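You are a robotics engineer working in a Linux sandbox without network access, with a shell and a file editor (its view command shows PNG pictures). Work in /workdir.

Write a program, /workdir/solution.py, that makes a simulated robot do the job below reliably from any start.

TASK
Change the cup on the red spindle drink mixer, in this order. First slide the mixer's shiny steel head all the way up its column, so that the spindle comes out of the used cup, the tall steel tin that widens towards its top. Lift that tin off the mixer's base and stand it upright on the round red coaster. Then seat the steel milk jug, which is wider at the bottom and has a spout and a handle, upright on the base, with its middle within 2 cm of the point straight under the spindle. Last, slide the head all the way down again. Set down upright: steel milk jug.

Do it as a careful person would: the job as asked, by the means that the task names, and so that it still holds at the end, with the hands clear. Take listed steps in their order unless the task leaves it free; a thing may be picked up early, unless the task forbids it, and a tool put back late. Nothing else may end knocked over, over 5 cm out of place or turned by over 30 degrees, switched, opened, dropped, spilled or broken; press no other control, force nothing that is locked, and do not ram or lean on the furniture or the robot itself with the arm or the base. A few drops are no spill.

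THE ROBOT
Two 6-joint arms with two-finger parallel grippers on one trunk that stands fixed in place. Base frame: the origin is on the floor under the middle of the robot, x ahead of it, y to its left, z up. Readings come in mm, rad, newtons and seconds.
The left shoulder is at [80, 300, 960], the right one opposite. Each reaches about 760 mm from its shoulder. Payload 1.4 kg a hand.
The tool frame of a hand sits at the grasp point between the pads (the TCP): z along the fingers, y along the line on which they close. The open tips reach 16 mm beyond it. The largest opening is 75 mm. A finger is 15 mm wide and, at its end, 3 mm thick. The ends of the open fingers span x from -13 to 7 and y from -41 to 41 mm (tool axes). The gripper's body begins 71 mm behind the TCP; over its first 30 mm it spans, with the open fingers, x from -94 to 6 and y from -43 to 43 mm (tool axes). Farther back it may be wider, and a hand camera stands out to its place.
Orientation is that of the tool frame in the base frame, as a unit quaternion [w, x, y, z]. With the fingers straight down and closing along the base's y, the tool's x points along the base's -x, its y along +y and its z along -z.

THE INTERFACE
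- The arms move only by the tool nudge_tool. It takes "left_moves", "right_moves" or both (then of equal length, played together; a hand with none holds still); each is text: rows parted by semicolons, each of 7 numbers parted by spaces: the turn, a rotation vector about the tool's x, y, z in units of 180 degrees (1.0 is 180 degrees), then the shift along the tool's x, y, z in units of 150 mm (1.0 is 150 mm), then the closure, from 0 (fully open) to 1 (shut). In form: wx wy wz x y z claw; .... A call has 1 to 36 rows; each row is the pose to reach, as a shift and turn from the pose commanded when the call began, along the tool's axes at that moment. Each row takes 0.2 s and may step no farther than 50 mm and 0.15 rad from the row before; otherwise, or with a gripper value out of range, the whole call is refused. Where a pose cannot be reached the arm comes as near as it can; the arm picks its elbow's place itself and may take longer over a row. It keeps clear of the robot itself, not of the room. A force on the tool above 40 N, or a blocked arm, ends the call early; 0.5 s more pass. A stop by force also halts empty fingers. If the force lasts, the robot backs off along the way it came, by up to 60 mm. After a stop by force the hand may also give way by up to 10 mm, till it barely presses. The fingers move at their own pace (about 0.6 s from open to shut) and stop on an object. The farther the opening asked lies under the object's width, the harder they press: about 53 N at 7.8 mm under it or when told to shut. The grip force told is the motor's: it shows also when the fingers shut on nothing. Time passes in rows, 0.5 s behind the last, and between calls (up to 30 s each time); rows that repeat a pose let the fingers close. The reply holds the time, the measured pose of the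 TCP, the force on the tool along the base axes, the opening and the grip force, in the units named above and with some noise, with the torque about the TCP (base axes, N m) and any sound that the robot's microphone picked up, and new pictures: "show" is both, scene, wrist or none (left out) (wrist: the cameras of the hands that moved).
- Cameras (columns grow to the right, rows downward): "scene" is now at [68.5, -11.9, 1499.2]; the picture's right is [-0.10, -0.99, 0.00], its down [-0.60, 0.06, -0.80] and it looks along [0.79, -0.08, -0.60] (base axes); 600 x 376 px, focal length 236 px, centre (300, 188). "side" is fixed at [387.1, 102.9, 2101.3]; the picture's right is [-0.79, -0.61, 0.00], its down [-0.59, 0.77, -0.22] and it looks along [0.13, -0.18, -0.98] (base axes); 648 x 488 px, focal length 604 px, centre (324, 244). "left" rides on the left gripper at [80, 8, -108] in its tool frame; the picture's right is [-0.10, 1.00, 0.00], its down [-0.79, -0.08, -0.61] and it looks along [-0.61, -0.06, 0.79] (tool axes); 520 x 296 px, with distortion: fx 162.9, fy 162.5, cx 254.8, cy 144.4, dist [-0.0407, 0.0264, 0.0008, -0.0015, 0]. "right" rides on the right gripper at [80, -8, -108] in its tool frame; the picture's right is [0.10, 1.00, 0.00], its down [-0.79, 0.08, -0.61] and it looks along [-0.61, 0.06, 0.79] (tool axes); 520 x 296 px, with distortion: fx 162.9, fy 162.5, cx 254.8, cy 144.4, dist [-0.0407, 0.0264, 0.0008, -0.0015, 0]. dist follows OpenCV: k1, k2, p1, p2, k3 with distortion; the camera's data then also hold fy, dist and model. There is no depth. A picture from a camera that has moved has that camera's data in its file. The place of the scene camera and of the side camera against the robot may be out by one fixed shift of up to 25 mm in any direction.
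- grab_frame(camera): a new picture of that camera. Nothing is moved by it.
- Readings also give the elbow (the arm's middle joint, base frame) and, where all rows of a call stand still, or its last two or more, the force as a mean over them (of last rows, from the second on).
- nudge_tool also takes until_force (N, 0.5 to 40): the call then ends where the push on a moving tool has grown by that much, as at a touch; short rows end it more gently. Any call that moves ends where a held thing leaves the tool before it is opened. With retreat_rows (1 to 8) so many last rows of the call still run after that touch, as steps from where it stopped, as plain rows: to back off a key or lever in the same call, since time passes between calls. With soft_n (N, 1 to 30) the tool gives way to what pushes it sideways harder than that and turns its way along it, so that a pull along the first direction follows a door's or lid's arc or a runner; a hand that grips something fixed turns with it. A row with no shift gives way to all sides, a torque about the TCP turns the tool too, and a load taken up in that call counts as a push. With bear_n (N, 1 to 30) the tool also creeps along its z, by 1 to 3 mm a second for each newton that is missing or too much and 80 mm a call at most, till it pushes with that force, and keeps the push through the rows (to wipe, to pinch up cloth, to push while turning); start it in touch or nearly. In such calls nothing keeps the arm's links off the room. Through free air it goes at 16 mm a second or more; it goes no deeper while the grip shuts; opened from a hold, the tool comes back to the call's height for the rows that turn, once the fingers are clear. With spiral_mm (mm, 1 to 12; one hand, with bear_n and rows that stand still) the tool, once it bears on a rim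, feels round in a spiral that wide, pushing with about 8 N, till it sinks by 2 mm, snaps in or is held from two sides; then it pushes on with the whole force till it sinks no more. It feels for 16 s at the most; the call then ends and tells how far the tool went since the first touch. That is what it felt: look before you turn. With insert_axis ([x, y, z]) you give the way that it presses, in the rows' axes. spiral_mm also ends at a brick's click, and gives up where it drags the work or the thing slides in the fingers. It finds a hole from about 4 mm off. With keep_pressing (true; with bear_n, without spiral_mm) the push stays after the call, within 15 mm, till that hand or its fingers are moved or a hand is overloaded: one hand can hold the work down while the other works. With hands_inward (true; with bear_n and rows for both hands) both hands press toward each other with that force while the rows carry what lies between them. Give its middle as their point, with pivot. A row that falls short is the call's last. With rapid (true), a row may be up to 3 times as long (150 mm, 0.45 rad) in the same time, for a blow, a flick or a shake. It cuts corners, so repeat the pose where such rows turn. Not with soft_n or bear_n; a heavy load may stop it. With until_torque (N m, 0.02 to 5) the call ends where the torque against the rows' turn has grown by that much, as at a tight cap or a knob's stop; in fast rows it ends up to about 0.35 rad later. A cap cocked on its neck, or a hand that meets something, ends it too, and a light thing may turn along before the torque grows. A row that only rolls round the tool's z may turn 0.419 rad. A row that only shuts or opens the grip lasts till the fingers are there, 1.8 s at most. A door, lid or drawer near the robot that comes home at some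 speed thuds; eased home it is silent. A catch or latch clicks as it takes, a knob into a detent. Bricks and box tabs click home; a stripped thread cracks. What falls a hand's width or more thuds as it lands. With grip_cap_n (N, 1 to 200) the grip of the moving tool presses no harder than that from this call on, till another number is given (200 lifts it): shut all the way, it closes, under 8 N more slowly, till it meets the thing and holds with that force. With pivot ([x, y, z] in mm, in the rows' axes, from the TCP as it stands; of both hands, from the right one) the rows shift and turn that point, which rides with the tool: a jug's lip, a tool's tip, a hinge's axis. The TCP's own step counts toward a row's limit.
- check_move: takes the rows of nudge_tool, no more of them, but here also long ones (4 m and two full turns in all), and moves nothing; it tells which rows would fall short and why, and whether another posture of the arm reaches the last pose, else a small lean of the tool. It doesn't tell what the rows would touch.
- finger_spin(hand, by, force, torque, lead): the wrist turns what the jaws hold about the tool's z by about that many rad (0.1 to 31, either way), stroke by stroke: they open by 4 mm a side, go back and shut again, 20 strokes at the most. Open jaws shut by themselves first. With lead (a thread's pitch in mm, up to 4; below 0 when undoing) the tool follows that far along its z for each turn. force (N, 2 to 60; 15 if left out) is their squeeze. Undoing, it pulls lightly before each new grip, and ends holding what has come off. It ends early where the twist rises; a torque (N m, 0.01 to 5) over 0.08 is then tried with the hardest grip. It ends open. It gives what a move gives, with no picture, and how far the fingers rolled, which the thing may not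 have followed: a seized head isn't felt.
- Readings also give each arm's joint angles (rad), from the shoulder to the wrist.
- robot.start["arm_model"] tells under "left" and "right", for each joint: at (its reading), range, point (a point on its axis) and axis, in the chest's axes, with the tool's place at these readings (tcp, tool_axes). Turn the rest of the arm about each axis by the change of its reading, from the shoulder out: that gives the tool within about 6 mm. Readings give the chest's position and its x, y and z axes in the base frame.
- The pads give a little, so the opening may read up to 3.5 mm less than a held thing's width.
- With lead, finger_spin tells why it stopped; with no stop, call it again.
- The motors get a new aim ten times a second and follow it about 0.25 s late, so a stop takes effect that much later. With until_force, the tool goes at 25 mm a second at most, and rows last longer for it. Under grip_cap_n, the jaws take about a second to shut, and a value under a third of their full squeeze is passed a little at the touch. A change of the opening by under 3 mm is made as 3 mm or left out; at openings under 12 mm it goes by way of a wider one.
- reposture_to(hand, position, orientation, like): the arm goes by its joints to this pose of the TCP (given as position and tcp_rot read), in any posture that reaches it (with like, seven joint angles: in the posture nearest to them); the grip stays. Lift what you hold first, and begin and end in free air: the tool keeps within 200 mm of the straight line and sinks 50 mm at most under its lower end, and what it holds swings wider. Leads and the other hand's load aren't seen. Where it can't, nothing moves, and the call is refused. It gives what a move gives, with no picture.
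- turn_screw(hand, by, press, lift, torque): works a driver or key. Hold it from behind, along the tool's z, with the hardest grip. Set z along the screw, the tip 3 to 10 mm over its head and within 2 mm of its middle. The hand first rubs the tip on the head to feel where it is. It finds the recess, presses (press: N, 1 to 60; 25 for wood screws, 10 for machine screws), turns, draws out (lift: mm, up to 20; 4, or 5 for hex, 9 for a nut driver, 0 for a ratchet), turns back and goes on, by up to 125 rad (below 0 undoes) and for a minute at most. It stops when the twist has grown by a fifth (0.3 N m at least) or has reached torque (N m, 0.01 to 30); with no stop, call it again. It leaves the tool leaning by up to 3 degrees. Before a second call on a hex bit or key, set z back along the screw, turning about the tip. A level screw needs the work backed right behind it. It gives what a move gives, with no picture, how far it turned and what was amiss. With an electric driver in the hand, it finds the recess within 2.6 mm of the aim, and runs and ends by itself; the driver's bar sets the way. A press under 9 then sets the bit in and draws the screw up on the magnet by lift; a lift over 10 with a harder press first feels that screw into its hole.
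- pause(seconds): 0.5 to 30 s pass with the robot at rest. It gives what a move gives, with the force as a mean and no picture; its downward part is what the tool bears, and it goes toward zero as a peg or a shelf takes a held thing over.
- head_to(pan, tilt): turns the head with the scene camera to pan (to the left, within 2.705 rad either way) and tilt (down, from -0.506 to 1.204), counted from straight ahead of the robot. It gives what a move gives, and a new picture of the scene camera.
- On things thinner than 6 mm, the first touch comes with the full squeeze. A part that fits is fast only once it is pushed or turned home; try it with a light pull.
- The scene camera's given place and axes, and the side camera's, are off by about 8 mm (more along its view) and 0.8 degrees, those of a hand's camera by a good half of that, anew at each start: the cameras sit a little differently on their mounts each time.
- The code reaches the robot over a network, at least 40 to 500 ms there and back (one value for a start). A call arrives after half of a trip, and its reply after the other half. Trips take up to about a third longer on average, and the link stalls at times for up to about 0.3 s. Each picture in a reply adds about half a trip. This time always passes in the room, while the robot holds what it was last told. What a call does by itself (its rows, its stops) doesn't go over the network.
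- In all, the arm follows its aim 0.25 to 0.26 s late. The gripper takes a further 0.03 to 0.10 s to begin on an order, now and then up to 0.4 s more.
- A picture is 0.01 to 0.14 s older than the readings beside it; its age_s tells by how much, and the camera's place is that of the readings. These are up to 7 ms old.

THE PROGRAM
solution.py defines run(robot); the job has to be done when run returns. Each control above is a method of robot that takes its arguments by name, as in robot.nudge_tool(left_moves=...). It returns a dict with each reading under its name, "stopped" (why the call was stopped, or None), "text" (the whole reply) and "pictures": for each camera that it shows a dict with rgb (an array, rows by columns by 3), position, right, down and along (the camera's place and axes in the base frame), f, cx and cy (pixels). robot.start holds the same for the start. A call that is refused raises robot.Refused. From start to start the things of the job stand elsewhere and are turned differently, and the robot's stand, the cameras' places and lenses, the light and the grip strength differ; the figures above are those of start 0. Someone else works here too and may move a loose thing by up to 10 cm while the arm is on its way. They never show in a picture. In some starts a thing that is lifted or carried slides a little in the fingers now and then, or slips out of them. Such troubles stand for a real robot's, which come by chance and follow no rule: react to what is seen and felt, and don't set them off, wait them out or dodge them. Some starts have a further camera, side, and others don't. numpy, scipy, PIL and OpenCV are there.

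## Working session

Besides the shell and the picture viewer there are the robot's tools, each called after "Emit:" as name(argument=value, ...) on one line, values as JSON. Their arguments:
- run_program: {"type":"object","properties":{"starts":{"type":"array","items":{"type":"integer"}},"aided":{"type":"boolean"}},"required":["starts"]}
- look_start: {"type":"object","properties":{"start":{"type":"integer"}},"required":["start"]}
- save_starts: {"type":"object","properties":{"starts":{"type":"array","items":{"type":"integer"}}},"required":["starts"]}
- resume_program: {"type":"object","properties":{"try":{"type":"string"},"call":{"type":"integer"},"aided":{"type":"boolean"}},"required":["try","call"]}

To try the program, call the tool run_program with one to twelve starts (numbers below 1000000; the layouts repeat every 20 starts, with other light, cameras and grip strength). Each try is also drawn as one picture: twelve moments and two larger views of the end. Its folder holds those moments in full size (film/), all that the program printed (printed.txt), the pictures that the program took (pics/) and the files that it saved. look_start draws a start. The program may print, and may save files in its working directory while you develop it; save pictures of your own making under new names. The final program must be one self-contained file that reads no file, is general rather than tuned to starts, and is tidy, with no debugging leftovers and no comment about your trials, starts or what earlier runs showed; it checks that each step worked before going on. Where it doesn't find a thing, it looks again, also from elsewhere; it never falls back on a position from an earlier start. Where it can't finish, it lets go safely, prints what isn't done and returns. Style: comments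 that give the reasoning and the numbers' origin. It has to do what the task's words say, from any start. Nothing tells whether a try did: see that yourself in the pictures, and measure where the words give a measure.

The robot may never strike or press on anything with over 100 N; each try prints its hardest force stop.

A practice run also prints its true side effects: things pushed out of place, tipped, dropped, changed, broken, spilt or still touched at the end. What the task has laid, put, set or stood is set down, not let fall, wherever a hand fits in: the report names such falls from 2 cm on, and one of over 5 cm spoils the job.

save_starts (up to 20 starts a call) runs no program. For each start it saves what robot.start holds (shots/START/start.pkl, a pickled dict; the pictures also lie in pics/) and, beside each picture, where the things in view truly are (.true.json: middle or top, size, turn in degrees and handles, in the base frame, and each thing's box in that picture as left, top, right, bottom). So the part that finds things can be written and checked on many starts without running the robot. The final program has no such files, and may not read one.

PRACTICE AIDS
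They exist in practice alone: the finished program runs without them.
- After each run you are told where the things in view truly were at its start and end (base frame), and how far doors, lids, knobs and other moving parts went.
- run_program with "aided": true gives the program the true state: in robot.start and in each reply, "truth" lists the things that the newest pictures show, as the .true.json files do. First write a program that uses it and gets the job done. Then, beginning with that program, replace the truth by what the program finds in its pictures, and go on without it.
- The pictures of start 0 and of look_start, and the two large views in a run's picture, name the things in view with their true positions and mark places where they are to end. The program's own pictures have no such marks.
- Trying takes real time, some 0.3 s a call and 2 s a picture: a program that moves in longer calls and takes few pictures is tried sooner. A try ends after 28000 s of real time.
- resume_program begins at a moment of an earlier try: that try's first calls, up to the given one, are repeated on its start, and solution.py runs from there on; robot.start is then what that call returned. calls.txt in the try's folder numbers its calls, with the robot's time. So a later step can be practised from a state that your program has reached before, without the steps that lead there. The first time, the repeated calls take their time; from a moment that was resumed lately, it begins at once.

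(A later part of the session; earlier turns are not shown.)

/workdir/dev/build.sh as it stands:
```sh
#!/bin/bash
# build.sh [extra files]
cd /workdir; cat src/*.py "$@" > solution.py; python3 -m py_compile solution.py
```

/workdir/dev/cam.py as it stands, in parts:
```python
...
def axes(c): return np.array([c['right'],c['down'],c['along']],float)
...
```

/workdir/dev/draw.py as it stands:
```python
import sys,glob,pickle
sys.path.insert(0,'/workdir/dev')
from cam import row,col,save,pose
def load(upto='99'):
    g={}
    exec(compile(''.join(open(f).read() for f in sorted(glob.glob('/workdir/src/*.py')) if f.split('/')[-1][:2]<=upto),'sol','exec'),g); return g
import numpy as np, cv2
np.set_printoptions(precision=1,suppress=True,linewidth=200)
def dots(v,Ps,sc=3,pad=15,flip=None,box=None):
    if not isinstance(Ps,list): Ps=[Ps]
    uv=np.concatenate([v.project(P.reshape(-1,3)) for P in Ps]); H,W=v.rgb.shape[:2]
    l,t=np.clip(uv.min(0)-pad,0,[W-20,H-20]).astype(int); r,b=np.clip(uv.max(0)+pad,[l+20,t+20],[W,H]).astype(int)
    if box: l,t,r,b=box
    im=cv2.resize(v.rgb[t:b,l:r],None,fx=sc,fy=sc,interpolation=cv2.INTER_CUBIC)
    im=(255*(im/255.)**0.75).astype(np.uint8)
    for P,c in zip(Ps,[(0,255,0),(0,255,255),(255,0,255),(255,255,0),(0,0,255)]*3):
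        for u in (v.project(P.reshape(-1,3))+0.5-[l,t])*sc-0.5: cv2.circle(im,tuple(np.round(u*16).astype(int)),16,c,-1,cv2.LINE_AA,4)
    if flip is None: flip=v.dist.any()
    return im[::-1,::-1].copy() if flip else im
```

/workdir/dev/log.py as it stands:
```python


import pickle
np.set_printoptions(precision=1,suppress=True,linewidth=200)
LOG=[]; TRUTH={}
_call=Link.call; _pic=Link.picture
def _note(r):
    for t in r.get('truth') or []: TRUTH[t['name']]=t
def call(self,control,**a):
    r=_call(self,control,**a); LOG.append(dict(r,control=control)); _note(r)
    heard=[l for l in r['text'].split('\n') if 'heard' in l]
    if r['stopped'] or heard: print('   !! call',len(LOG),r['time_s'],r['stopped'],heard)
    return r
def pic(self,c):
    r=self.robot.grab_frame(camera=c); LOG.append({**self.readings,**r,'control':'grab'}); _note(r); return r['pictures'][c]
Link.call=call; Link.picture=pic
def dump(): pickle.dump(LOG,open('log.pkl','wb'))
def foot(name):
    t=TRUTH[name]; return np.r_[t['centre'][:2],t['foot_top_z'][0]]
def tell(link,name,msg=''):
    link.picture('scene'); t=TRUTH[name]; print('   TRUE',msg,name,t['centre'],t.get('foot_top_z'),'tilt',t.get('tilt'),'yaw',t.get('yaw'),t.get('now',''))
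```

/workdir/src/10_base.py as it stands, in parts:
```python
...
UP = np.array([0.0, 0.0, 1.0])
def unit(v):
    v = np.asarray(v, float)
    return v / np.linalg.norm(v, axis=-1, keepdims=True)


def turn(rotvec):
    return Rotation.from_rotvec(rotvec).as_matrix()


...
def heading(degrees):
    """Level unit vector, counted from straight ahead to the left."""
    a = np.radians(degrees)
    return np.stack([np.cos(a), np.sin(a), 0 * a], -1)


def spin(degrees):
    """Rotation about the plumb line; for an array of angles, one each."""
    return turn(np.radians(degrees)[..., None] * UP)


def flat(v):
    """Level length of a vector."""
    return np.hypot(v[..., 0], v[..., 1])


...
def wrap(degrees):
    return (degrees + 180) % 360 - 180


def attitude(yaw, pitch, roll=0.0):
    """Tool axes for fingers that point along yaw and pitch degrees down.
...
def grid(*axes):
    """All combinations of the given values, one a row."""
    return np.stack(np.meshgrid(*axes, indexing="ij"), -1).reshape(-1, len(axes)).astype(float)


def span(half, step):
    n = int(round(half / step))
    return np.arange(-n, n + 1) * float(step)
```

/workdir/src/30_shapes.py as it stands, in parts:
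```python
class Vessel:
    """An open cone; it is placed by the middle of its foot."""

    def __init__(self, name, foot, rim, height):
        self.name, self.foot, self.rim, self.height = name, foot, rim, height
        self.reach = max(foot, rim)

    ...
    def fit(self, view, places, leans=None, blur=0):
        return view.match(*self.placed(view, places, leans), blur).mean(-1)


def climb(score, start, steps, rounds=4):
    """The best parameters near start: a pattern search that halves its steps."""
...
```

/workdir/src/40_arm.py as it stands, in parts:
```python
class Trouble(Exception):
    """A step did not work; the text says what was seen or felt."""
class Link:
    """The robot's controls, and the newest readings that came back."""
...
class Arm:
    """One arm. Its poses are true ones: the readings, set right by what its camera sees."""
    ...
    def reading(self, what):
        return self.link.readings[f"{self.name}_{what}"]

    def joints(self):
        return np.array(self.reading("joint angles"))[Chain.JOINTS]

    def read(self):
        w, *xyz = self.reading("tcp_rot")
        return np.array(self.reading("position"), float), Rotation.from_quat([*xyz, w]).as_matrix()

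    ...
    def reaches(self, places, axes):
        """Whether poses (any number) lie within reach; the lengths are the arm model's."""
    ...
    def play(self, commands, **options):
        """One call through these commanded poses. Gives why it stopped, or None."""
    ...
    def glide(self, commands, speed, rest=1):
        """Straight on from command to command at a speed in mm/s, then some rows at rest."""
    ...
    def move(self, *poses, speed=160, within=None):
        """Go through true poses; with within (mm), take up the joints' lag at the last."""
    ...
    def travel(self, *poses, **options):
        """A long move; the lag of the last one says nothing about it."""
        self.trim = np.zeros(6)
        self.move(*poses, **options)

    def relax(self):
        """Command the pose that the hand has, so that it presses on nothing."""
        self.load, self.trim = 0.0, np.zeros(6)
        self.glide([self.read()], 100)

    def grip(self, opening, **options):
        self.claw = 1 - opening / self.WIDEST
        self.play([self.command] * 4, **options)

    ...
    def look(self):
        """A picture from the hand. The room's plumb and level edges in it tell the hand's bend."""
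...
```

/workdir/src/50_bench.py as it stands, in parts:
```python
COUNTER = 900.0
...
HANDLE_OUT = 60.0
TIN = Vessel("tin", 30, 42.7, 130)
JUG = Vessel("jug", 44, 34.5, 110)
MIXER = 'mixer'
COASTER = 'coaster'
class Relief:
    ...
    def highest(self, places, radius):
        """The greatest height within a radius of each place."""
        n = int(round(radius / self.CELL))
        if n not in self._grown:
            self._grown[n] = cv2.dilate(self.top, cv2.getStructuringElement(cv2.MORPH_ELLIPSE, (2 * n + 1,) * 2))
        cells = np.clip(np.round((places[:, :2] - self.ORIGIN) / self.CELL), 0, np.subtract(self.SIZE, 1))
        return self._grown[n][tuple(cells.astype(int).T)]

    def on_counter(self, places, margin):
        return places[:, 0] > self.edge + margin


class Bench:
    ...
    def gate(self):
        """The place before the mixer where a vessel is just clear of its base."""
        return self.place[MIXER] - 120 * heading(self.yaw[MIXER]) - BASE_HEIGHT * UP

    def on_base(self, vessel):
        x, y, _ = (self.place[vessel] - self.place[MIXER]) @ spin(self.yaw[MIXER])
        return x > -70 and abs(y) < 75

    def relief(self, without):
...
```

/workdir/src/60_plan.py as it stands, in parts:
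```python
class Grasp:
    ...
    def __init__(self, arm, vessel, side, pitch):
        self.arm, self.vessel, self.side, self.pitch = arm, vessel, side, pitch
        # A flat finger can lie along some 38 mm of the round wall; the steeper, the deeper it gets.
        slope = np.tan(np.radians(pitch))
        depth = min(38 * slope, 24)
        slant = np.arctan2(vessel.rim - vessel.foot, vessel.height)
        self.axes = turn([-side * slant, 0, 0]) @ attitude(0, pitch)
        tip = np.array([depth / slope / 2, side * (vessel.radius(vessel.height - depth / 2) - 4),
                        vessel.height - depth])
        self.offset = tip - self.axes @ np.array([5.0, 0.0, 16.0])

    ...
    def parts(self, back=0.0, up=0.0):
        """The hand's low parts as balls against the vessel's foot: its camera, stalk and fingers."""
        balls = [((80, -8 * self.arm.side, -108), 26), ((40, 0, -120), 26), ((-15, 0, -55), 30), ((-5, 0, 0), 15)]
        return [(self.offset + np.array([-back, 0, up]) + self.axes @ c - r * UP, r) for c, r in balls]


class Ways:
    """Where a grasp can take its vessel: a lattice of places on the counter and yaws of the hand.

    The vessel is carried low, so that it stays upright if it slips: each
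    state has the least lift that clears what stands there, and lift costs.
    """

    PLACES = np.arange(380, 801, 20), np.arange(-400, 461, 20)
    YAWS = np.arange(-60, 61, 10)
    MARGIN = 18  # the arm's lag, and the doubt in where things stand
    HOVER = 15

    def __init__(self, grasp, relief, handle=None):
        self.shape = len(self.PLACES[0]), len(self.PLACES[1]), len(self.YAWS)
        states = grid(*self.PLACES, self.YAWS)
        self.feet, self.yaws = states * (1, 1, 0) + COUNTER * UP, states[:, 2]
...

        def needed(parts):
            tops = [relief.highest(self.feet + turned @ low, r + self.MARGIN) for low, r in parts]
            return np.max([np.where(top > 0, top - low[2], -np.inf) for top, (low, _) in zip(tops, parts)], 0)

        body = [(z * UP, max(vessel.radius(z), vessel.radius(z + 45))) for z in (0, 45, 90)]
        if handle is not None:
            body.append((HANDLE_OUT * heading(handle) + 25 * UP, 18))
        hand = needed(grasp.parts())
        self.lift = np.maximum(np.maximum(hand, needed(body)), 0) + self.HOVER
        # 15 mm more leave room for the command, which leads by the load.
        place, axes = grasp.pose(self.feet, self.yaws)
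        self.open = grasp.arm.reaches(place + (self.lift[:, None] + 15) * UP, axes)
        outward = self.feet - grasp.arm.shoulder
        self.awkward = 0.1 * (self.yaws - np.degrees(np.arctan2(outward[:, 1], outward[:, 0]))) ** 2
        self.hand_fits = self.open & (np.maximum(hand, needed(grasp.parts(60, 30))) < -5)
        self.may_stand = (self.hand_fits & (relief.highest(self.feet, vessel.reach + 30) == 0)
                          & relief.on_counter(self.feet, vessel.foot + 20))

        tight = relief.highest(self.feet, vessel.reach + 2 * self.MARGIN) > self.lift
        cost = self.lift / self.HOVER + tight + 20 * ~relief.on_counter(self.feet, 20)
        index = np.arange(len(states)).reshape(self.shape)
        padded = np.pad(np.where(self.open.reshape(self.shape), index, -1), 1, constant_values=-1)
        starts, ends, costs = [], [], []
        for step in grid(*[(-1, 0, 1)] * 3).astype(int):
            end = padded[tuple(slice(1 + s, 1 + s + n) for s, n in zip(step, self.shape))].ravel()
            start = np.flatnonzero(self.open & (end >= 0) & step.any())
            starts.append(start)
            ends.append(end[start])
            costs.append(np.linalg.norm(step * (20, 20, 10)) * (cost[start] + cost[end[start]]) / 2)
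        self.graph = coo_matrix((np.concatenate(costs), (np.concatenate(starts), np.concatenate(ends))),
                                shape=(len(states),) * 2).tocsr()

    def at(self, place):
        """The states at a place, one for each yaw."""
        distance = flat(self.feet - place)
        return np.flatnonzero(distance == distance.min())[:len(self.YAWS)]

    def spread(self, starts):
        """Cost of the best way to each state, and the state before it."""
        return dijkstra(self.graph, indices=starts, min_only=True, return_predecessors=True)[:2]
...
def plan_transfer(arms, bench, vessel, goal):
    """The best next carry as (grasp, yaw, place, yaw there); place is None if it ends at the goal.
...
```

```bash
cd /workdir; python3 - <<'E'
s=open('/workdir/src/60_plan.py').read()
s=s.replace('''        hand = needed(grasp.parts())
        self.lift = np.maximum(np.maximum(hand, needed(body)), 0) + self.HOVER
''','''        hand, body = needed(grasp.parts()), needed(body)
        self.lift = np.maximum(np.maximum(hand, body), 0) + self.HOVER
''')
s=s.replace('''        self.may_stand = (self.hand_fits & (relief.highest(self.feet, vessel.reach + 30) == 0)
                          & relief.on_counter(self.feet, vessel.foot + 20))
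''','''        self.may_stand = self.hand_fits & (body < 0) & relief.on_counter(self.feet, vessel.foot + 15)
''')
s=s.replace("np.arange(380, 801, 20), np.arange(-400, 461, 20)","np.arange(390, 781, 15), np.arange(-390, 451, 15)").replace("(20, 20, 10)","(15, 15, 10)")
open('/workdir/src/60_plan.py','w').write(s)
E
python3 dev/t2.py | grep -v "jug right"
```

```text
0 mixer [ 670. -140.] jug [534.  72.] coaster [617. 191.]
     tin right -1 25 20.0 -> [ 540. -120.  900.] 20.0 n 2 maxlift 35.0 xrange 60.0 75.0 0.7s
     tin left 1 17 -40.0 -> None -10.0 n 22 maxlift 67.1406444412188 xrange 60.0 195.0 0.7s
1 mixer [ 670. -190.] jug [531.  51.] coaster [673. 238.]
     tin right -1 25 10.0 -> [ 540. -180.  900.] 10.0 n 2 maxlift 35.0 xrange 60.0 75.0 0.7s
     tin left 1 17 -40.0 -> None -10.0 n 29 maxlift 67.1406444412188 xrange 60.0 195.0 0.8s
2 mixer [ 620. -190.] jug [551.  13.] coaster [493. 143.]
     tin right -1 25 20.0 -> None 40.0 n 24 maxlift 125.0 xrange 35.0 65.0 0.7s
3 mixer [ 670. -240.] jug [594.  44.] coaster [535. 252.]
     tin right -1 25 10.0 -> [540. -90. 900.] 20.0 n 11 maxlift 35.0 xrange 30.0 75.0 0.6s
     tin left 1 25 -40.0 -> None -10.0 n 24 maxlift 125.0 xrange 30.0 60.0 0.7s
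4 mixer [ 670. -190.] jug [531.  86.] coaster [549. 314.]
     tin right -1 25 10.0 -> [ 540. -180.  900.] 10.0 n 2 maxlift 35.0 xrange 60.0 75.0 0.7s
     tin left 1 17 -40.0 -> None 0.0 n 39 maxlift 67.1406444412188 xrange 30.0 195.0 0.7s
5 mixer [ 670. -190.] jug [603. 101.] coaster [541. 278.]
     tin right -1 25 10.0 -> [540. -30. 900.] 30.0 n 12 maxlift 35.0 xrange 30.0 75.0 0.7s
     tin left 1 35 -30.0 -> None 0.0 n 22 maxlift 125.0 xrange 30.0 60.0 0.8s
6 mixer [ 670. -190.] jug [564.  10.] coaster [558. 318.]
     tin right -1 25 10.0 -> [540. 150. 900.] 40.0 n 24 maxlift 125.0 xrange 30.0 75.0 0.7s
     tin left 1 35 -20.0 -> None 0.0 n 12 maxlift 20.0 xrange 60.0 75.0 0.8s
7 mixer [ 670. -190.] jug [615.  88.] coaster [596. 265.]
     tin right -1 25 10.0 -> [540. -30. 900.] 30.0 n 12 maxlift 35.0 xrange 30.0 75.0 0.7s
     tin left 1 35 -30.0 -> None 0.0 n 21 maxlift 80.0 xrange 30.0 120.0 0.8s
8 mixer [ 670. -140.] jug [620.  46.] coaster [625. 294.]
     tin right -1 25 20.0 -> [540. 150. 900.] 40.0 n 20 maxlift 35.0 xrange 30.0 75.0 0.7s
     tin left 1 35 -20.0 -> None 0.0 n 11 maxlift 20.0 xrange 60.0 150.0 0.7s
9 mixer [ 670. -240.] jug [577. -35.] coaster [664. 266.]
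     tin right -1 25 10.0 -> [555. 120. 900.] 40.0 n 25 maxlift 125.0 xrange 30.0 75.0 0.7s
     tin left 1 35 -20.0 -> None 0.0 n 11 maxlift 20.0 xrange 75.0 180.0 0.7s
10 mixer [ 670. -290.] jug [ 601. -137.] coaster [578. 238.]
     tin right -1 25 0.0 -> [555.   0. 900.] 30.0 n 20 maxlift 125.0 xrange 30.0 75.0 0.7s
     tin left 1 35 -30.0 -> None -10.0 n 17 maxlift 20.0 xrange 75.0 105.0 0.8s
11 mixer [ 720. -240.] jug [570. -65.] coaster [708. 167.]
     tin right -1 17 10.0 -> [615.  90. 900.] 20.0 n 23 maxlift 125.0 xrange 55.0 100.0 0.6s
     tin left 1 25 -20.0 -> None 0.0 n 7 maxlift 20.0 xrange 85.0 175.0 0.7s
12 mixer [ 620. -190.] jug [547. -28.] coaster [472. 216.]
     tin right -1 25 20.0 -> None 50.0 n 28 maxlift 125.0 xrange 35.0 65.0 0.7s
13 mixer [ 670. -290.] jug [641. -43.] coaster [535. 203.]
     tin right -1 25 0.0 -> [540.  30. 900.] 30.0 n 22 maxlift 35.0 xrange 30.0 75.0 0.7s
     tin left 1 35 -30.0 -> None -10.0 n 13 maxlift 20.0 xrange 60.0 60.0 0.8s
14 mixer [ 720. -190.] jug [584.  67.] coaster [607. 223.]
     tin right -1 17 10.0 -> [585. -60. 900.] 20.0 n 10 maxlift 35.0 xrange 25.0 70.0 0.6s
     tin left 1 25 -20.0 -> None -10.0 n 21 maxlift 125.0 xrange 25.0 70.0 0.7s
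15 mixer [ 670. -190.] jug [615.  71.] coaster [550. 237.]
     tin right -1 25 10.0 -> [540. -45. 900.] 30.0 n 11 maxlift 35.0 xrange 30.0 75.0 0.6s
     tin left 1 35 -30.0 -> None -10.0 n 20 maxlift 80.0 xrange 30.0 75.0 0.7s
16 mixer [ 720. -240.] jug [619.  11.] coaster [588. 240.]
     tin right -1 17 10.0 -> [585. 135. 900.] 40.0 n 27 maxlift 125.0 xrange 25.0 70.0 0.6s
     tin left 1 35 -20.0 -> None -10.0 n 8 maxlift 20.0 xrange 55.0 55.0 0.7s
17 mixer [ 620. -190.] jug [601. -30.] coaster [518. 156.]
     tin right -1 25 20.0 -> None 40.0 n 24 maxlift 20.0 xrange 35.0 95.0 0.6s
18 mixer [ 720. -240.] jug [624. -14.] coaster [681. 168.]
     tin right -1 17 10.0 -> [585. 120. 900.] 40.0 n 25 maxlift 125.0 xrange 25.0 70.0 0.6s
     tin left 1 25 -20.0 -> None -10.0 n 7 maxlift 20.0 xrange 55.0 145.0 0.7s
19 mixer [ 670. -190.] jug [622.  95.] coaster [522. 323.]
     tin right -1 25 10.0 -> [540. -30. 900.] 30.0 n 12 maxlift 35.0 xrange 30.0 75.0 0.7s
     tin left 1 35 -30.0 -> None 0.0 n 25 maxlift 20.0 xrange 30.0 60.0 1.1s
```

```bash
cd /workdir; python3 - <<'E'
s=open('/workdir/src/60_plan.py').read()
s=s.replace('''        depth = min(38 * slope, 24)
''','''        depth = self.depth = min(38 * slope, 24)
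''')
s=s.replace('''    def at(self, place):
        """The states at a place, one for each yaw."""
        distance = flat(self.feet - place)
        return np.flatnonzero(distance == distance.min())[:len(self.YAWS)]
''','''    def at(self, place):
        """The states at a place, one for each yaw."""
        return np.argmin(flat(self.feet - place)) + np.arange(len(self.YAWS))

    def state(self, place, yaw):
        return self.at(place)[np.argmin(np.abs(self.YAWS - yaw))]
''')
open('/workdir/src/60_plan.py','w').write(s)
s=open('/workdir/src/50_bench.py').read()
s=s.replace('Vessel("tin", 30, 42.7, 130)','Vessel("tin", 30, 42.7, 130, 1.3)').replace('Vessel("jug", 44, 34.5, 110)','Vessel("jug", 44, 34.5, 110, 2.0)')
open('/workdir/src/50_bench.py','w').write(s)
s=open('/workdir/src/30_shapes.py').read()
s=s.replace("rim, height):\n        self.name, self.foot, self.rim, self.height = name, foot, rim, height\n","rim, height, weight):\n        self.name, self.foot, self.rim, self.height, self.weight = name, foot, rim, height, weight\n")
open('/workdir/src/30_shapes.py','w').write(s)
E
cat > dev/e5.py <<'E'
NAMES={TIN:'mixing tin',JUG:'steel milk jug',COASTER:'cork coaster',MIXER:'drink mixer base'}
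def true(t):
    x=TRUTH[NAMES[t]]
    if t is MIXER: return np.array(x['top'],float)
    return np.r_[x['centre'][:2],x['foot_top_z'][1 if t is COASTER else 0]]
def tv(v):
    x=TRUTH[NAMES[v]]; return f"TRUE {x['centre']} foot {x['foot_top_z'][0]} tilt {x['tilt']} yaw {x['yaw']}"
def find(view,v,guess,r=48,h=30):
    P=guess+grid(span(r,4),span(r,4),span(h,5))
    s=v.fit(view,P,blur=1.5)
    return max((climb(lambda p:v.fit(view,p),P[k],(2,2,2),3) for k in np.argsort(-s)[:6]),key=lambda x:x[1])
def st(arm,msg,v=None):
    print('%5.1f'%arm.link.readings['time_s'],len(LOG),msg,arm.pose()[0],'trim',arm.trim[:3],'op',arm.reading('opening'),arm.reading('gripper_force'),'bend',np.degrees(arm.bend),tv(v) if v else '')
class Job:
    def __init__(self,robot):
        self.link=Link(robot); _note(robot.start); self.arms=Arm(self.link,'left'),Arm(self.link,'right'); self.bench=Bench()
    def park(self,arm):
        arm.claw=0.0
        arm.travel((np.array([300,380*arm.side,1110.]),attitude(20*arm.side,55)))
    def survey(self):
        self.link.call('head_to',pan=0.0,tilt=0.75); b=self.bench
        for t in NAMES: b.place[t]=true(t)
        b.yaw={MIXER:0.,JUG:TRUTH[NAMES[JUG]]['yaw']}; b.edge=b.place[MIXER][0]-190
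        print('survey',tv(TIN),tv(JUG),true(COASTER))
        for v in (TIN,JUG):
            if TRUTH[NAMES[v]]['tilt']>20: raise RuntimeError('fallen')
    def face(self,arm,place,yaw):
        for back in range(140,300,10):
            pose=np.r_[(place-back*heading(yaw))[:2],COUNTER+210],attitude(yaw,40)
            if arm.reaches(*pose): break
        arm.travel(pose)
        return arm.look()
    def take(self,grasp,yaw):
        arm,v=grasp.arm,grasp.vessel
        foot,s=find(self.face(arm,self.bench.place[v],yaw),v,self.bench.place[v]); print('far',foot,'%.2f'%s,foot-true(v))
        if flat(true(v)-self.bench.place[v])>10: raise Trouble('moved (far)')
        arm.move(grasp.pose(foot,yaw,50,35),within=5)
        foot,s=find(arm.look(),v,foot,12,15); print('near',foot,'%.2f'%s,foot-true(v))
        if flat(true(v)-self.bench.place[v])>10: raise Trouble('moved (near)')
        arm.claw=1-28/75
        arm.move(grasp.pose(foot,yaw,22,grasp.depth+8),within=2.5,speed=60)
        arm.move(grasp.pose(foot,yaw),within=2.5,speed=40); st(arm,'on',v)
        arm.grip(0); st(arm,'shut',v)
        arm.load=v.weight
        arm.move(grasp.pose(foot+14*UP,yaw),within=3,speed=40); st(arm,'lift',v)
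        return foot
    def measure(self,grasp,yaw):
        arm,v=grasp.arm,grasp.vessel
        view=arm.look(); p,A=arm.pose()
        now=A@grasp.axes.T; rim=p-now@(grasp.offset-v.height*UP)
        def unpack(x):
            w=np.radians(np.c_[x[:,3:],0*x[:,0]]); return x[:,:3]-turn(w)@(v.height*UP),w
        P=np.c_[rim+grid(span(15,3),span(9,3),span(12,3))]; P=np.c_[P,0*P[:,:2]]
        X=np.concatenate([P+np.r_[0,0,0,l] for l in grid(span(4,4),span(4,4))])
        s=v.fit(view,*unpack(X),blur=1.5)
        x,s=max((climb(lambda x:v.fit(view,*unpack(x)),X[k],(2,2,2,2,2),3) for k in np.argsort(-s)[:4]),key=lambda x:x[1])
        foot,w=unpack(x[None]); foot,w=foot[0],w[0]
        print('hold rim',x[:3]-rim,'lean',x[3:],'%.2f'%s,'foot',foot,foot-true(v))
        back=spin(-yaw)@turn(-w)
        grasp.offset,grasp.axes=back@(p-foot),back@A
    def holding(self,arm,v):
        if arm.reading('opening')<2: raise Trouble('lost')
    def put(self,grasp,foot,yaw):
        arm,v=grasp.arm,grasp.vessel
        arm.move(grasp.pose(foot+12*UP,yaw),within=3,speed=50); st(arm,'above',v); self.holding(arm,v)
        still=0
        for k in range(10):
            z=arm.read()[0][2]
            arm.glide([(arm.command[0]-6*UP,arm.command[1])],30)
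            dz=z-arm.read()[0][2]; print('    down %.1f'%dz,tv(v))
            still=still+1 if dz<2 else 0
            if still>=2 and k>=2: break
        self.release(grasp,yaw)
    def release(self,grasp,yaw):
        arm,v=grasp.arm,grasp.vessel
        arm.relax(); arm.grip(28); st(arm,'open',v)
        p,A=arm.pose(); h=heading(yaw)
        arm.move((p-22*h+(grasp.depth+10)*UP,A),(p-55*h+40*UP,A),speed=50); st(arm,'away',v)
    def transfer(self,v,goal):
        b=self.bench
        grasp,yaw,place,yaw2=plan_transfer(self.arms,b,v,goal); arm=grasp.arm
        print('PLAN',v.name,arm.name,grasp.side,grasp.pitch,yaw,place,yaw2)
        try:
            if place is None: self.face(arm,b.place[goal],yaw2)
            foot=self.take(grasp,yaw); shift=foot-b.place[v]
            self.measure(grasp,yaw)
            ways=Ways(grasp,b.relief(v),wrap(b.yaw[JUG]-yaw) if v is JUG else None)
            end=b.place[goal] if place is None else place
            path=ways.path(ways.state(b.gate() if b.on_base(v) else b.place[v],yaw),ways.state(b.gate() if place is None and goal is MIXER else end,yaw2))
            if path is None: raise RuntimeError('no path')
            path=[(foot-shift+(path[0][0][2]-foot[2]+shift[2])*UP,yaw)]+path
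            for k in range(0,len(path),5):
                part=path[max(k-4,0):k+1] if k else path[:1]
                arm.move(*[grasp.pose(f+shift,y) for f,y in part],within=7,speed=80); st(arm,'carry',v); self.holding(arm,v)
            if path[k+1:]: arm.move(*[grasp.pose(f+shift,y) for f,y in path[k+1:]],within=7,speed=80)
            self.holding(arm,v)
            self.measure(grasp,yaw2)
            if place is None and flat(true(goal)-end)>10: print('GOAL MOVED',true(goal)-end)
            self.put(grasp,end+shift,yaw2); print('PUT',true(v)-end)
            self.face(arm,end,yaw2)
        except Trouble as e:
            print('TROUBLE',e,tv(v)); arm.load=0; arm.grip(28); p,A=arm.pose()
            arm.travel((p-40*unit(A[:,2]*[1,1,0])+40*UP,A),speed=50)
            self.face(arm,b.place[v],yaw)
        self.park(arm)
    def slide(self,up):
        arm=self.arms[1]; seat=self.bench.place[MIXER]
        view=self.face(arm,seat,0)
        if up:
            seat,s=find(view,TIN,seat); self.seat=seat
        seat=self.seat
        R=attitude(0,-5,90); z0=298 if up else 418; bar=seat+[-70,0,z0]
        arm.claw=0.4
        arm.travel((bar-[110,0,0],R),within=6); v=arm.look()
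        if up:
            seat,s=find(v,TIN,seat,16,15); print('seat',seat,s); bar=seat+[-70,0,z0]; self.seat=seat
        arm.move((bar-[45,0,0],R),within=4);v=arm.look()
        arm.move((bar-[4,0,0],R),within=3,speed=50); st(arm,'bar')
        arm.grip(0); st(arm,'bar shut'); arm.relax()
        p0,R0=arm.read(); q=arm.joints(); L=arm.chain.leading; force=18 if up else -6; dist=125 if up else -125
        for k in range(12):
            p=arm.read()[0]; p=np.r_[p0[:2],p[2]]
            d=np.clip(p0[2]+dist-p[2],-45,45)*UP
            rows=[L(p,R0,f*UP,q) for f in np.linspace(0,force,10)[1:]]+[L(p+f*d,R0,force*UP,q) for f in np.linspace(0,1,11)[1:]]
            rows+=rows[-1:]*4+[L(p+d,R0,f*UP,q) for f in np.linspace(force,0,9)[1:]]
            arm.play(rows); z=arm.read()[0][2]; print('   slid F',force,'%.1f'%(z-p0[2]),TRUTH['mixer head']['now'],TRUTH['drink mixer']['centre'],TRUTH['drink mixer']['tilt'])
            if abs(z-p[2])<2:
                if abs(z-p0[2])>112: break
                force+=2*np.sign(force)
        arm.relax(); arm.grip(45); p,R=arm.pose()
        arm.move((p-[110,0,0],R),speed=80); arm.look()
        self.face(arm,seat,0); self.park(arm)
def run(robot):
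    j=Job(robot)
    try:
        for a in j.arms:
            p,A=a.pose(); a.travel((p+[-40,0,150],attitude(0,75))); j.park(a)
        j.survey(); j.slide(True)
        for v,goal in ((TIN,COASTER),(JUG,MIXER)):
            for k in range(5):
                j.survey()
                if flat(j.bench.place[v]-j.bench.place[goal])<15: break
                j.transfer(v,goal)
        j.slide(False); j.survey()
    finally: dump()
E
python3 - <<'E'
s=open('/workdir/dev/log.py').read()
s=s.replace('''    for t in r.get('truth') or []: TRUTH[t['name']]=t
''','''    for t in r.get('truth') or []:
        if t['name'] in ('mixing tin','steel milk jug','cork coaster','drink mixer','garnish board','citrus press') and t['name'] in TRUTH:
            d=np.subtract(t['centre'],TRUTH[t['name']]['centre'])
            if np.linalg.norm(d)>6 and not any(r.get(h+'_gripper_force',0)>5 and np.linalg.norm(np.subtract(r[h+'_position'],t['centre']))<110 for h in ('left','right')):
                print('   !! MOVED',len(LOG),r.get('time_s'),t['name'],d,'yaw',t['yaw'],'tilt',t['tilt'],'L',r.get('left_position'),'R',r.get('right_position'))
        TRUTH[t['name']]=t
''')
open('/workdir/dev/log.py','w').write(s)
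E
dev/build.sh dev/log.py dev/e5.py
```

```text
(no output)
```

Emit:
run_program(starts=[7,9], aided=true)

```text
start 7: the program crashed; ended at 217 s after 126 calls; force stops 0; side effects: none; picture: runs/011_start7/film.png
truly, at the start (base frame, mm): mixer head middle [684.0, -190.0, 1215.0], slid to -0.0 (shut 0.0, open 120.0); mixing tin middle [670.0, -190.0, 985.0], turned 0.0 degrees; cork coaster middle [596.0, 265.0, 902.0], turned 166.0 degrees; steel milk jug middle [615.0, 88.0, 955.0], turned 0.0 degrees; drink mixer base top [670.0, -190.0, 920.0], turned -90.0 degrees; mixer spindle middle [670.0, -190.0, 1038.0], turned to 0.0 degrees (shut 0.0, open 360.0); mixer speed knob middle [760.0, -245.0, 933.0], turned to 0.0 degrees (shut 0.0, open 120.0); drink mixer middle [705.0, -190.0, 1116.0], turned -90.0 degrees; rocks glass middle [780.0, 210.0, 943.0], turned 0.0 degrees; garnish drawer middle [692.0, 24.0, 751.0], slid to 0.0 (shut 0.0, open 400.0); rocks glass middle [800.0, 430.0, 943.0], turned 0.0 degrees
truly, at the end (base frame, mm): mixer head middle [684.0, -190.0, 1335.0], slid to 119.8 (shut 0.0, open 120.0); mixing tin middle [592.0, 278.0, 970.0], turned 65.0 degrees; cork coaster middle [596.0, 265.0, 902.0], turned 166.0 degrees; steel milk jug middle [624.0, 144.0, 955.0], turned -121.0 degrees; drink mixer base top [670.0, -190.0, 920.0], turned -90.0 degrees; mixer spindle middle [670.0, -190.0, 1158.0], turned to 0.0 degrees (shut 0.0, open 360.0)
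truly, parts that move: mixer head slides from 0 (shut) to 120 (open) mm: -0 at the start, -0 to 120 on the way, 119.8 at the end; mixer spindle turns from 0 (shut) to 360 (open) degrees: 0 at the start, 0 to 0 on the way, 0 at the end; mixer speed knob turns from 0 (shut) to 120 (open) degrees: 0 at the start, 0 to 0 on the way, 0 at the end; garnish drawer slides from 0 (shut) to 400 (open) mm: 0 at the start, 0 to 0 on the way, 0 at the end; press ram slides from 0 (shut) to 75 (open) mm: -0 at the start, -0 to -0 on the way, -0 at the end
6.0, 275.0, 972.0] foot 904.0 tilt 4 yaw 54.0
    down 0.0 TRUE [588.0, 275.0, 972.0] foot 903.0 tilt 5 yaw 54.0
169.1 95 open [ 581.1  313.5 1027.6] trim [0. 0. 0.] op 27.7 0.0 bend [-2.4  2.4  1.2] TRUE [592.0, 278.0, 970.0] foot 905.0 tilt 0 yaw 65.0
171.8 96 away [ 529.2  312.5 1066.9] trim [0. 0. 0.] op 27.7 0.0 bend [-2.4  2.4  1.2] TRUE [592.0, 278.0, 970.0] foot 905.0 tilt 0 yaw 65.0
PUT [-4. 13.  0.]
survey TRUE [592.0, 278.0, 970.0] foot 905.0 tilt 0 yaw 65.0 TRUE [615.0, 88.0, 955.0] foot 900.0 tilt 0 yaw 0.0 [596. 265. 905.]
survey TRUE [592.0, 278.0, 970.0] foot 905.0 tilt 0 yaw 65.0 TRUE [615.0, 88.0, 955.0] foot 900.0 tilt 0 yaw 0.0 [596. 265. 905.]
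PLAN jug right -1 17 30.0 None -10.0
far [596.  109.5 894. ] 0.38 [-19.   21.5  -6. ]
near [591.5 114.5 912. ] 0.33 [-23.5  26.5  12. ]
   !! MOVED 111 194.6 steel milk jug [6. 4. 2.] yaw 0.0 tilt 7 L [304.8, 388.7, 1113.4] R [618.5, 98.5, 1043.9]
198.9 115 on [ 612.3   91.6 1024.3] trim [ -7.   -4.4 -28.5] op 28.1 0.1 bend [0.1 4.8 0.1] TRUE [621.0, 91.0, 957.0] foot 894.0 tilt 6 yaw 0.0
200.8 116 shut [ 606.1   87.2 1012.4] trim [ -7.   -4.4 -28.5] op 0.0 43.7 bend [0.1 4.8 0.1] TRUE [624.0, 144.0, 955.0] foot 900.0 tilt 0 yaw -121.0
204.1 118 lift [ 609.1   89.6 1034.6] trim [ -2.3  -3.1 -20.5] op 0.0 43.2 bend [0.1 4.8 0.1] TRUE [624.0, 144.0, 955.0] foot 900.0 tilt 0 yaw -121.0
hold rim [ 6.5 -6.5  9.5] lean [-0.5  0. ] 0.19 foot [596.5 104.9 936.5] [-27.5 -39.1  36.5]
206.3 120 carry [ 606.8   94.2 1026.4] trim [ -2.3  -3.1 -20.5] op 0.0 43.0 bend [ 0.   4.8 -0.1] TRUE [624.0, 144.0, 955.0] foot 900.0 tilt 0 yaw -121.0
TROUBLE lost TRUE [624.0, 144.0, 955.0] foot 900.0 tilt 0 yaw -121.0
survey TRUE [592.0, 278.0, 970.0] foot 905.0 tilt 0 yaw 65.0 TRUE [624.0, 144.0, 955.0] foot 900.0 tilt 0 yaw -121.0 [596. 265. 905.]
Traceback (most recent call last):
  File "solution.py", line 842, in run
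    j.transfer(v,goal)
    ~~~~~~~~~~^^^^^^^^
  File "solution.py", line 780, in transfer
    grasp,yaw,place,yaw2=plan_transfer(self.arms,b,v,goal); arm=grasp.arm
                         ~~~~~~~~~~~~~^^^^^^^^^^^^^^^^^^^^
  File "solution.py", line 672, in plan_transfer
    raise Trouble(f"no arm has a clear way for the {vessel.name}")
<run_path>.Trouble: no arm has a clear way for the jug

start 9: the program crashed; ended at 78 s after 39 calls; force stops 0; side effects: mixing tin is still touched; picture: runs/011_start9/film.png
truly, at the start (base frame, mm): mixer head middle [684.0, -240.0, 1215.0], slid to -0.0 (shut 0.0, open 120.0); mixing tin middle [670.0, -240.0, 985.0], turned 0.0 degrees; cork coaster middle [664.0, 266.0, 902.0], turned -95.0 degrees; steel milk jug middle [577.0, -35.0, 955.0], turned 0.0 degrees; drink mixer base top [670.0, -240.0, 920.0], turned -90.0 degrees; mixer spindle middle [670.0, -240.0, 1038.0], turned to 0.0 degrees (shut 0.0, open 360.0); drink mixer middle [705.0, -240.0, 1116.0], turned -90.0 degrees; rocks glass middle [780.0, 160.0, 943.0], turned 0.0 degrees; rocks glass middle [800.0, 380.0, 943.0], turned 0.0 degrees; garnish drawer middle [692.0, -26.0, 751.0], slid to 0.0 (shut 0.0, open 400.0)
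truly, at the end (base frame, mm): mixer head middle [684.0, -240.0, 1335.0], slid to 119.8 (shut 0.0, open 120.0); mixing tin middle [679.0, -241.0, 994.0], turned -4.0 degrees; cork coaster middle [664.0, 266.0, 902.0], turned -95.0 degrees; steel milk jug middle [577.0, -35.0, 955.0], turned 0.0 degrees; drink mixer base top [670.0, -240.0, 920.0], turned -90.0 degrees; drink mixer middle [705.0, -240.0, 1116.0], turned -90.0 degrees; mixer spindle middle [670.0, -240.0, 1158.0], turned to -0.0 degrees (shut 0.0, open 360.0); mixer speed knob middle [760.0, -295.0, 933.0], turned to 0.0 degrees (shut 0.0, open 120.0); drink mixer cord middle [900.0, -308.0, 929.0]; drink mixer plug middle [920.0, -340.0, 921.0], turned 0.0 degrees; lime half middle [795.0, -50.0, 926.0], turned 0.0 degrees; lime half middle [853.0, -50.0, 926.0], turned 0.0 degrees; garnish board middle [820.0, -10.0, 906.0], turned 3.0 degrees; lime half middle [795.0, 25.0, 926.0], turned 0.0 degrees; lemon half middle [853.0, 25.0, 926.0], turned 0.0 degrees; garnish drawer middle [692.0, -26.0, 751.0], slid to 0.0 (shut 0.0, open 400.0)
truly, parts that move: mixer head slides from 0 (shut) to 120 (open) mm: -0 at the start, -0 to 120 on the way, 119.8 at the end; mixer spindle turns from 0 (shut) to 360 (open) degrees: 0 at the start, 0 to 0 on the way, -0 at the end; garnish drawer slides from 0 (shut) to 400 (open) mm: 0 at the start, 0 to 0 on the way, 0 at the end; mixer speed knob turns from 0 (shut) to 120 (open) degrees: 0 at the start, 0 to 0 on the way, 0 at the end
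survey TRUE [670.0, -240.0, 985.0] foot 920.0 tilt 0 yaw 0.0 TRUE [577.0, -35.0, 955.0] foot 900.0 tilt 0 yaw 0.0 [664. 266. 905.]
seat [ 649.5 -238.   926. ] 0.4444702953356971
 21.7 14 bar [ 576.1 -237.5 1226.4] trim [ 2.3 -1.  -0.1] op 45.0 0.0 bend [-0.6  4.3 -0.5] 
 23.3 15 bar shut [ 576.8 -237.4 1224.3] trim [ 2.3 -1.  -0.1] op 9.7 52.1 bend [-0.6  4.3 -0.5] 
   slid F 18 42.5 42.6 [705.0, -240.0, 1116.0] 0
   slid F 18 84.9 85.1 [705.0, -240.0, 1116.0] 0
   slid F 18 120.3 120.0 [705.0, -240.0, 1116.0] 0
   slid F 18 120.7 120.0 [705.0, -240.0, 1116.0] 0
survey TRUE [670.0, -240.0, 985.0] foot 920.0 tilt 0 yaw 0.0 TRUE [577.0, -35.0, 955.0] foot 900.0 tilt 0 yaw 0.0 [664. 266. 905.]
PLAN tin right -1 25 10.0 [555. 120. 900.] 40.0
far [ 652. -239.  924.] 0.46 [-18.   1.   4.]
near [ 649.  -241.   924.5] 0.39 [-21.   -1.    4.5]
 75.0 36 on [ 661.5 -278.8 1047.6] trim [ 2.1  0.3 -4.1] op 28.3 0.0 bend [-0.6  4.2  0.8] TRUE [670.0, -240.0, 985.0] foot 920.0 tilt 0 yaw 0.0
 76.5 37 shut [ 663.  -278.  1050.1] trim [ 2.1  0.3 -4.1] op 8.4 51.2 bend [-0.6  4.2  0.8] TRUE [671.0, -244.0, 986.0] foot 920.0 tilt 1 yaw 3.0
 78.1 38 lift [ 661.2 -277.7 1060.3] trim [ 2.1  0.3 -4.1] op 6.8 51.7 bend [-0.6  4.2  0.8] TRUE [679.0, -241.0, 994.0] foot 924.0 tilt 5 yaw -4.0
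hold rim [ 5.5  0.5 -5. ] lean [ 0. -6.] 0.32 foot [ 668.8 -242.1  933.8] [-10.2  -1.1   9.8]
Traceback (most recent call last):
  File "solution.py", line 842, in run
    j.transfer(v,goal)
    ~~~~~~~~~~^^^^^^^^
  File "solution.py", line 789, in transfer
    if path is None: raise RuntimeError('no path')
                     ^^^^^^^^^^^^^^^^^^^^^^^^^^^^^
RuntimeError: no path
```

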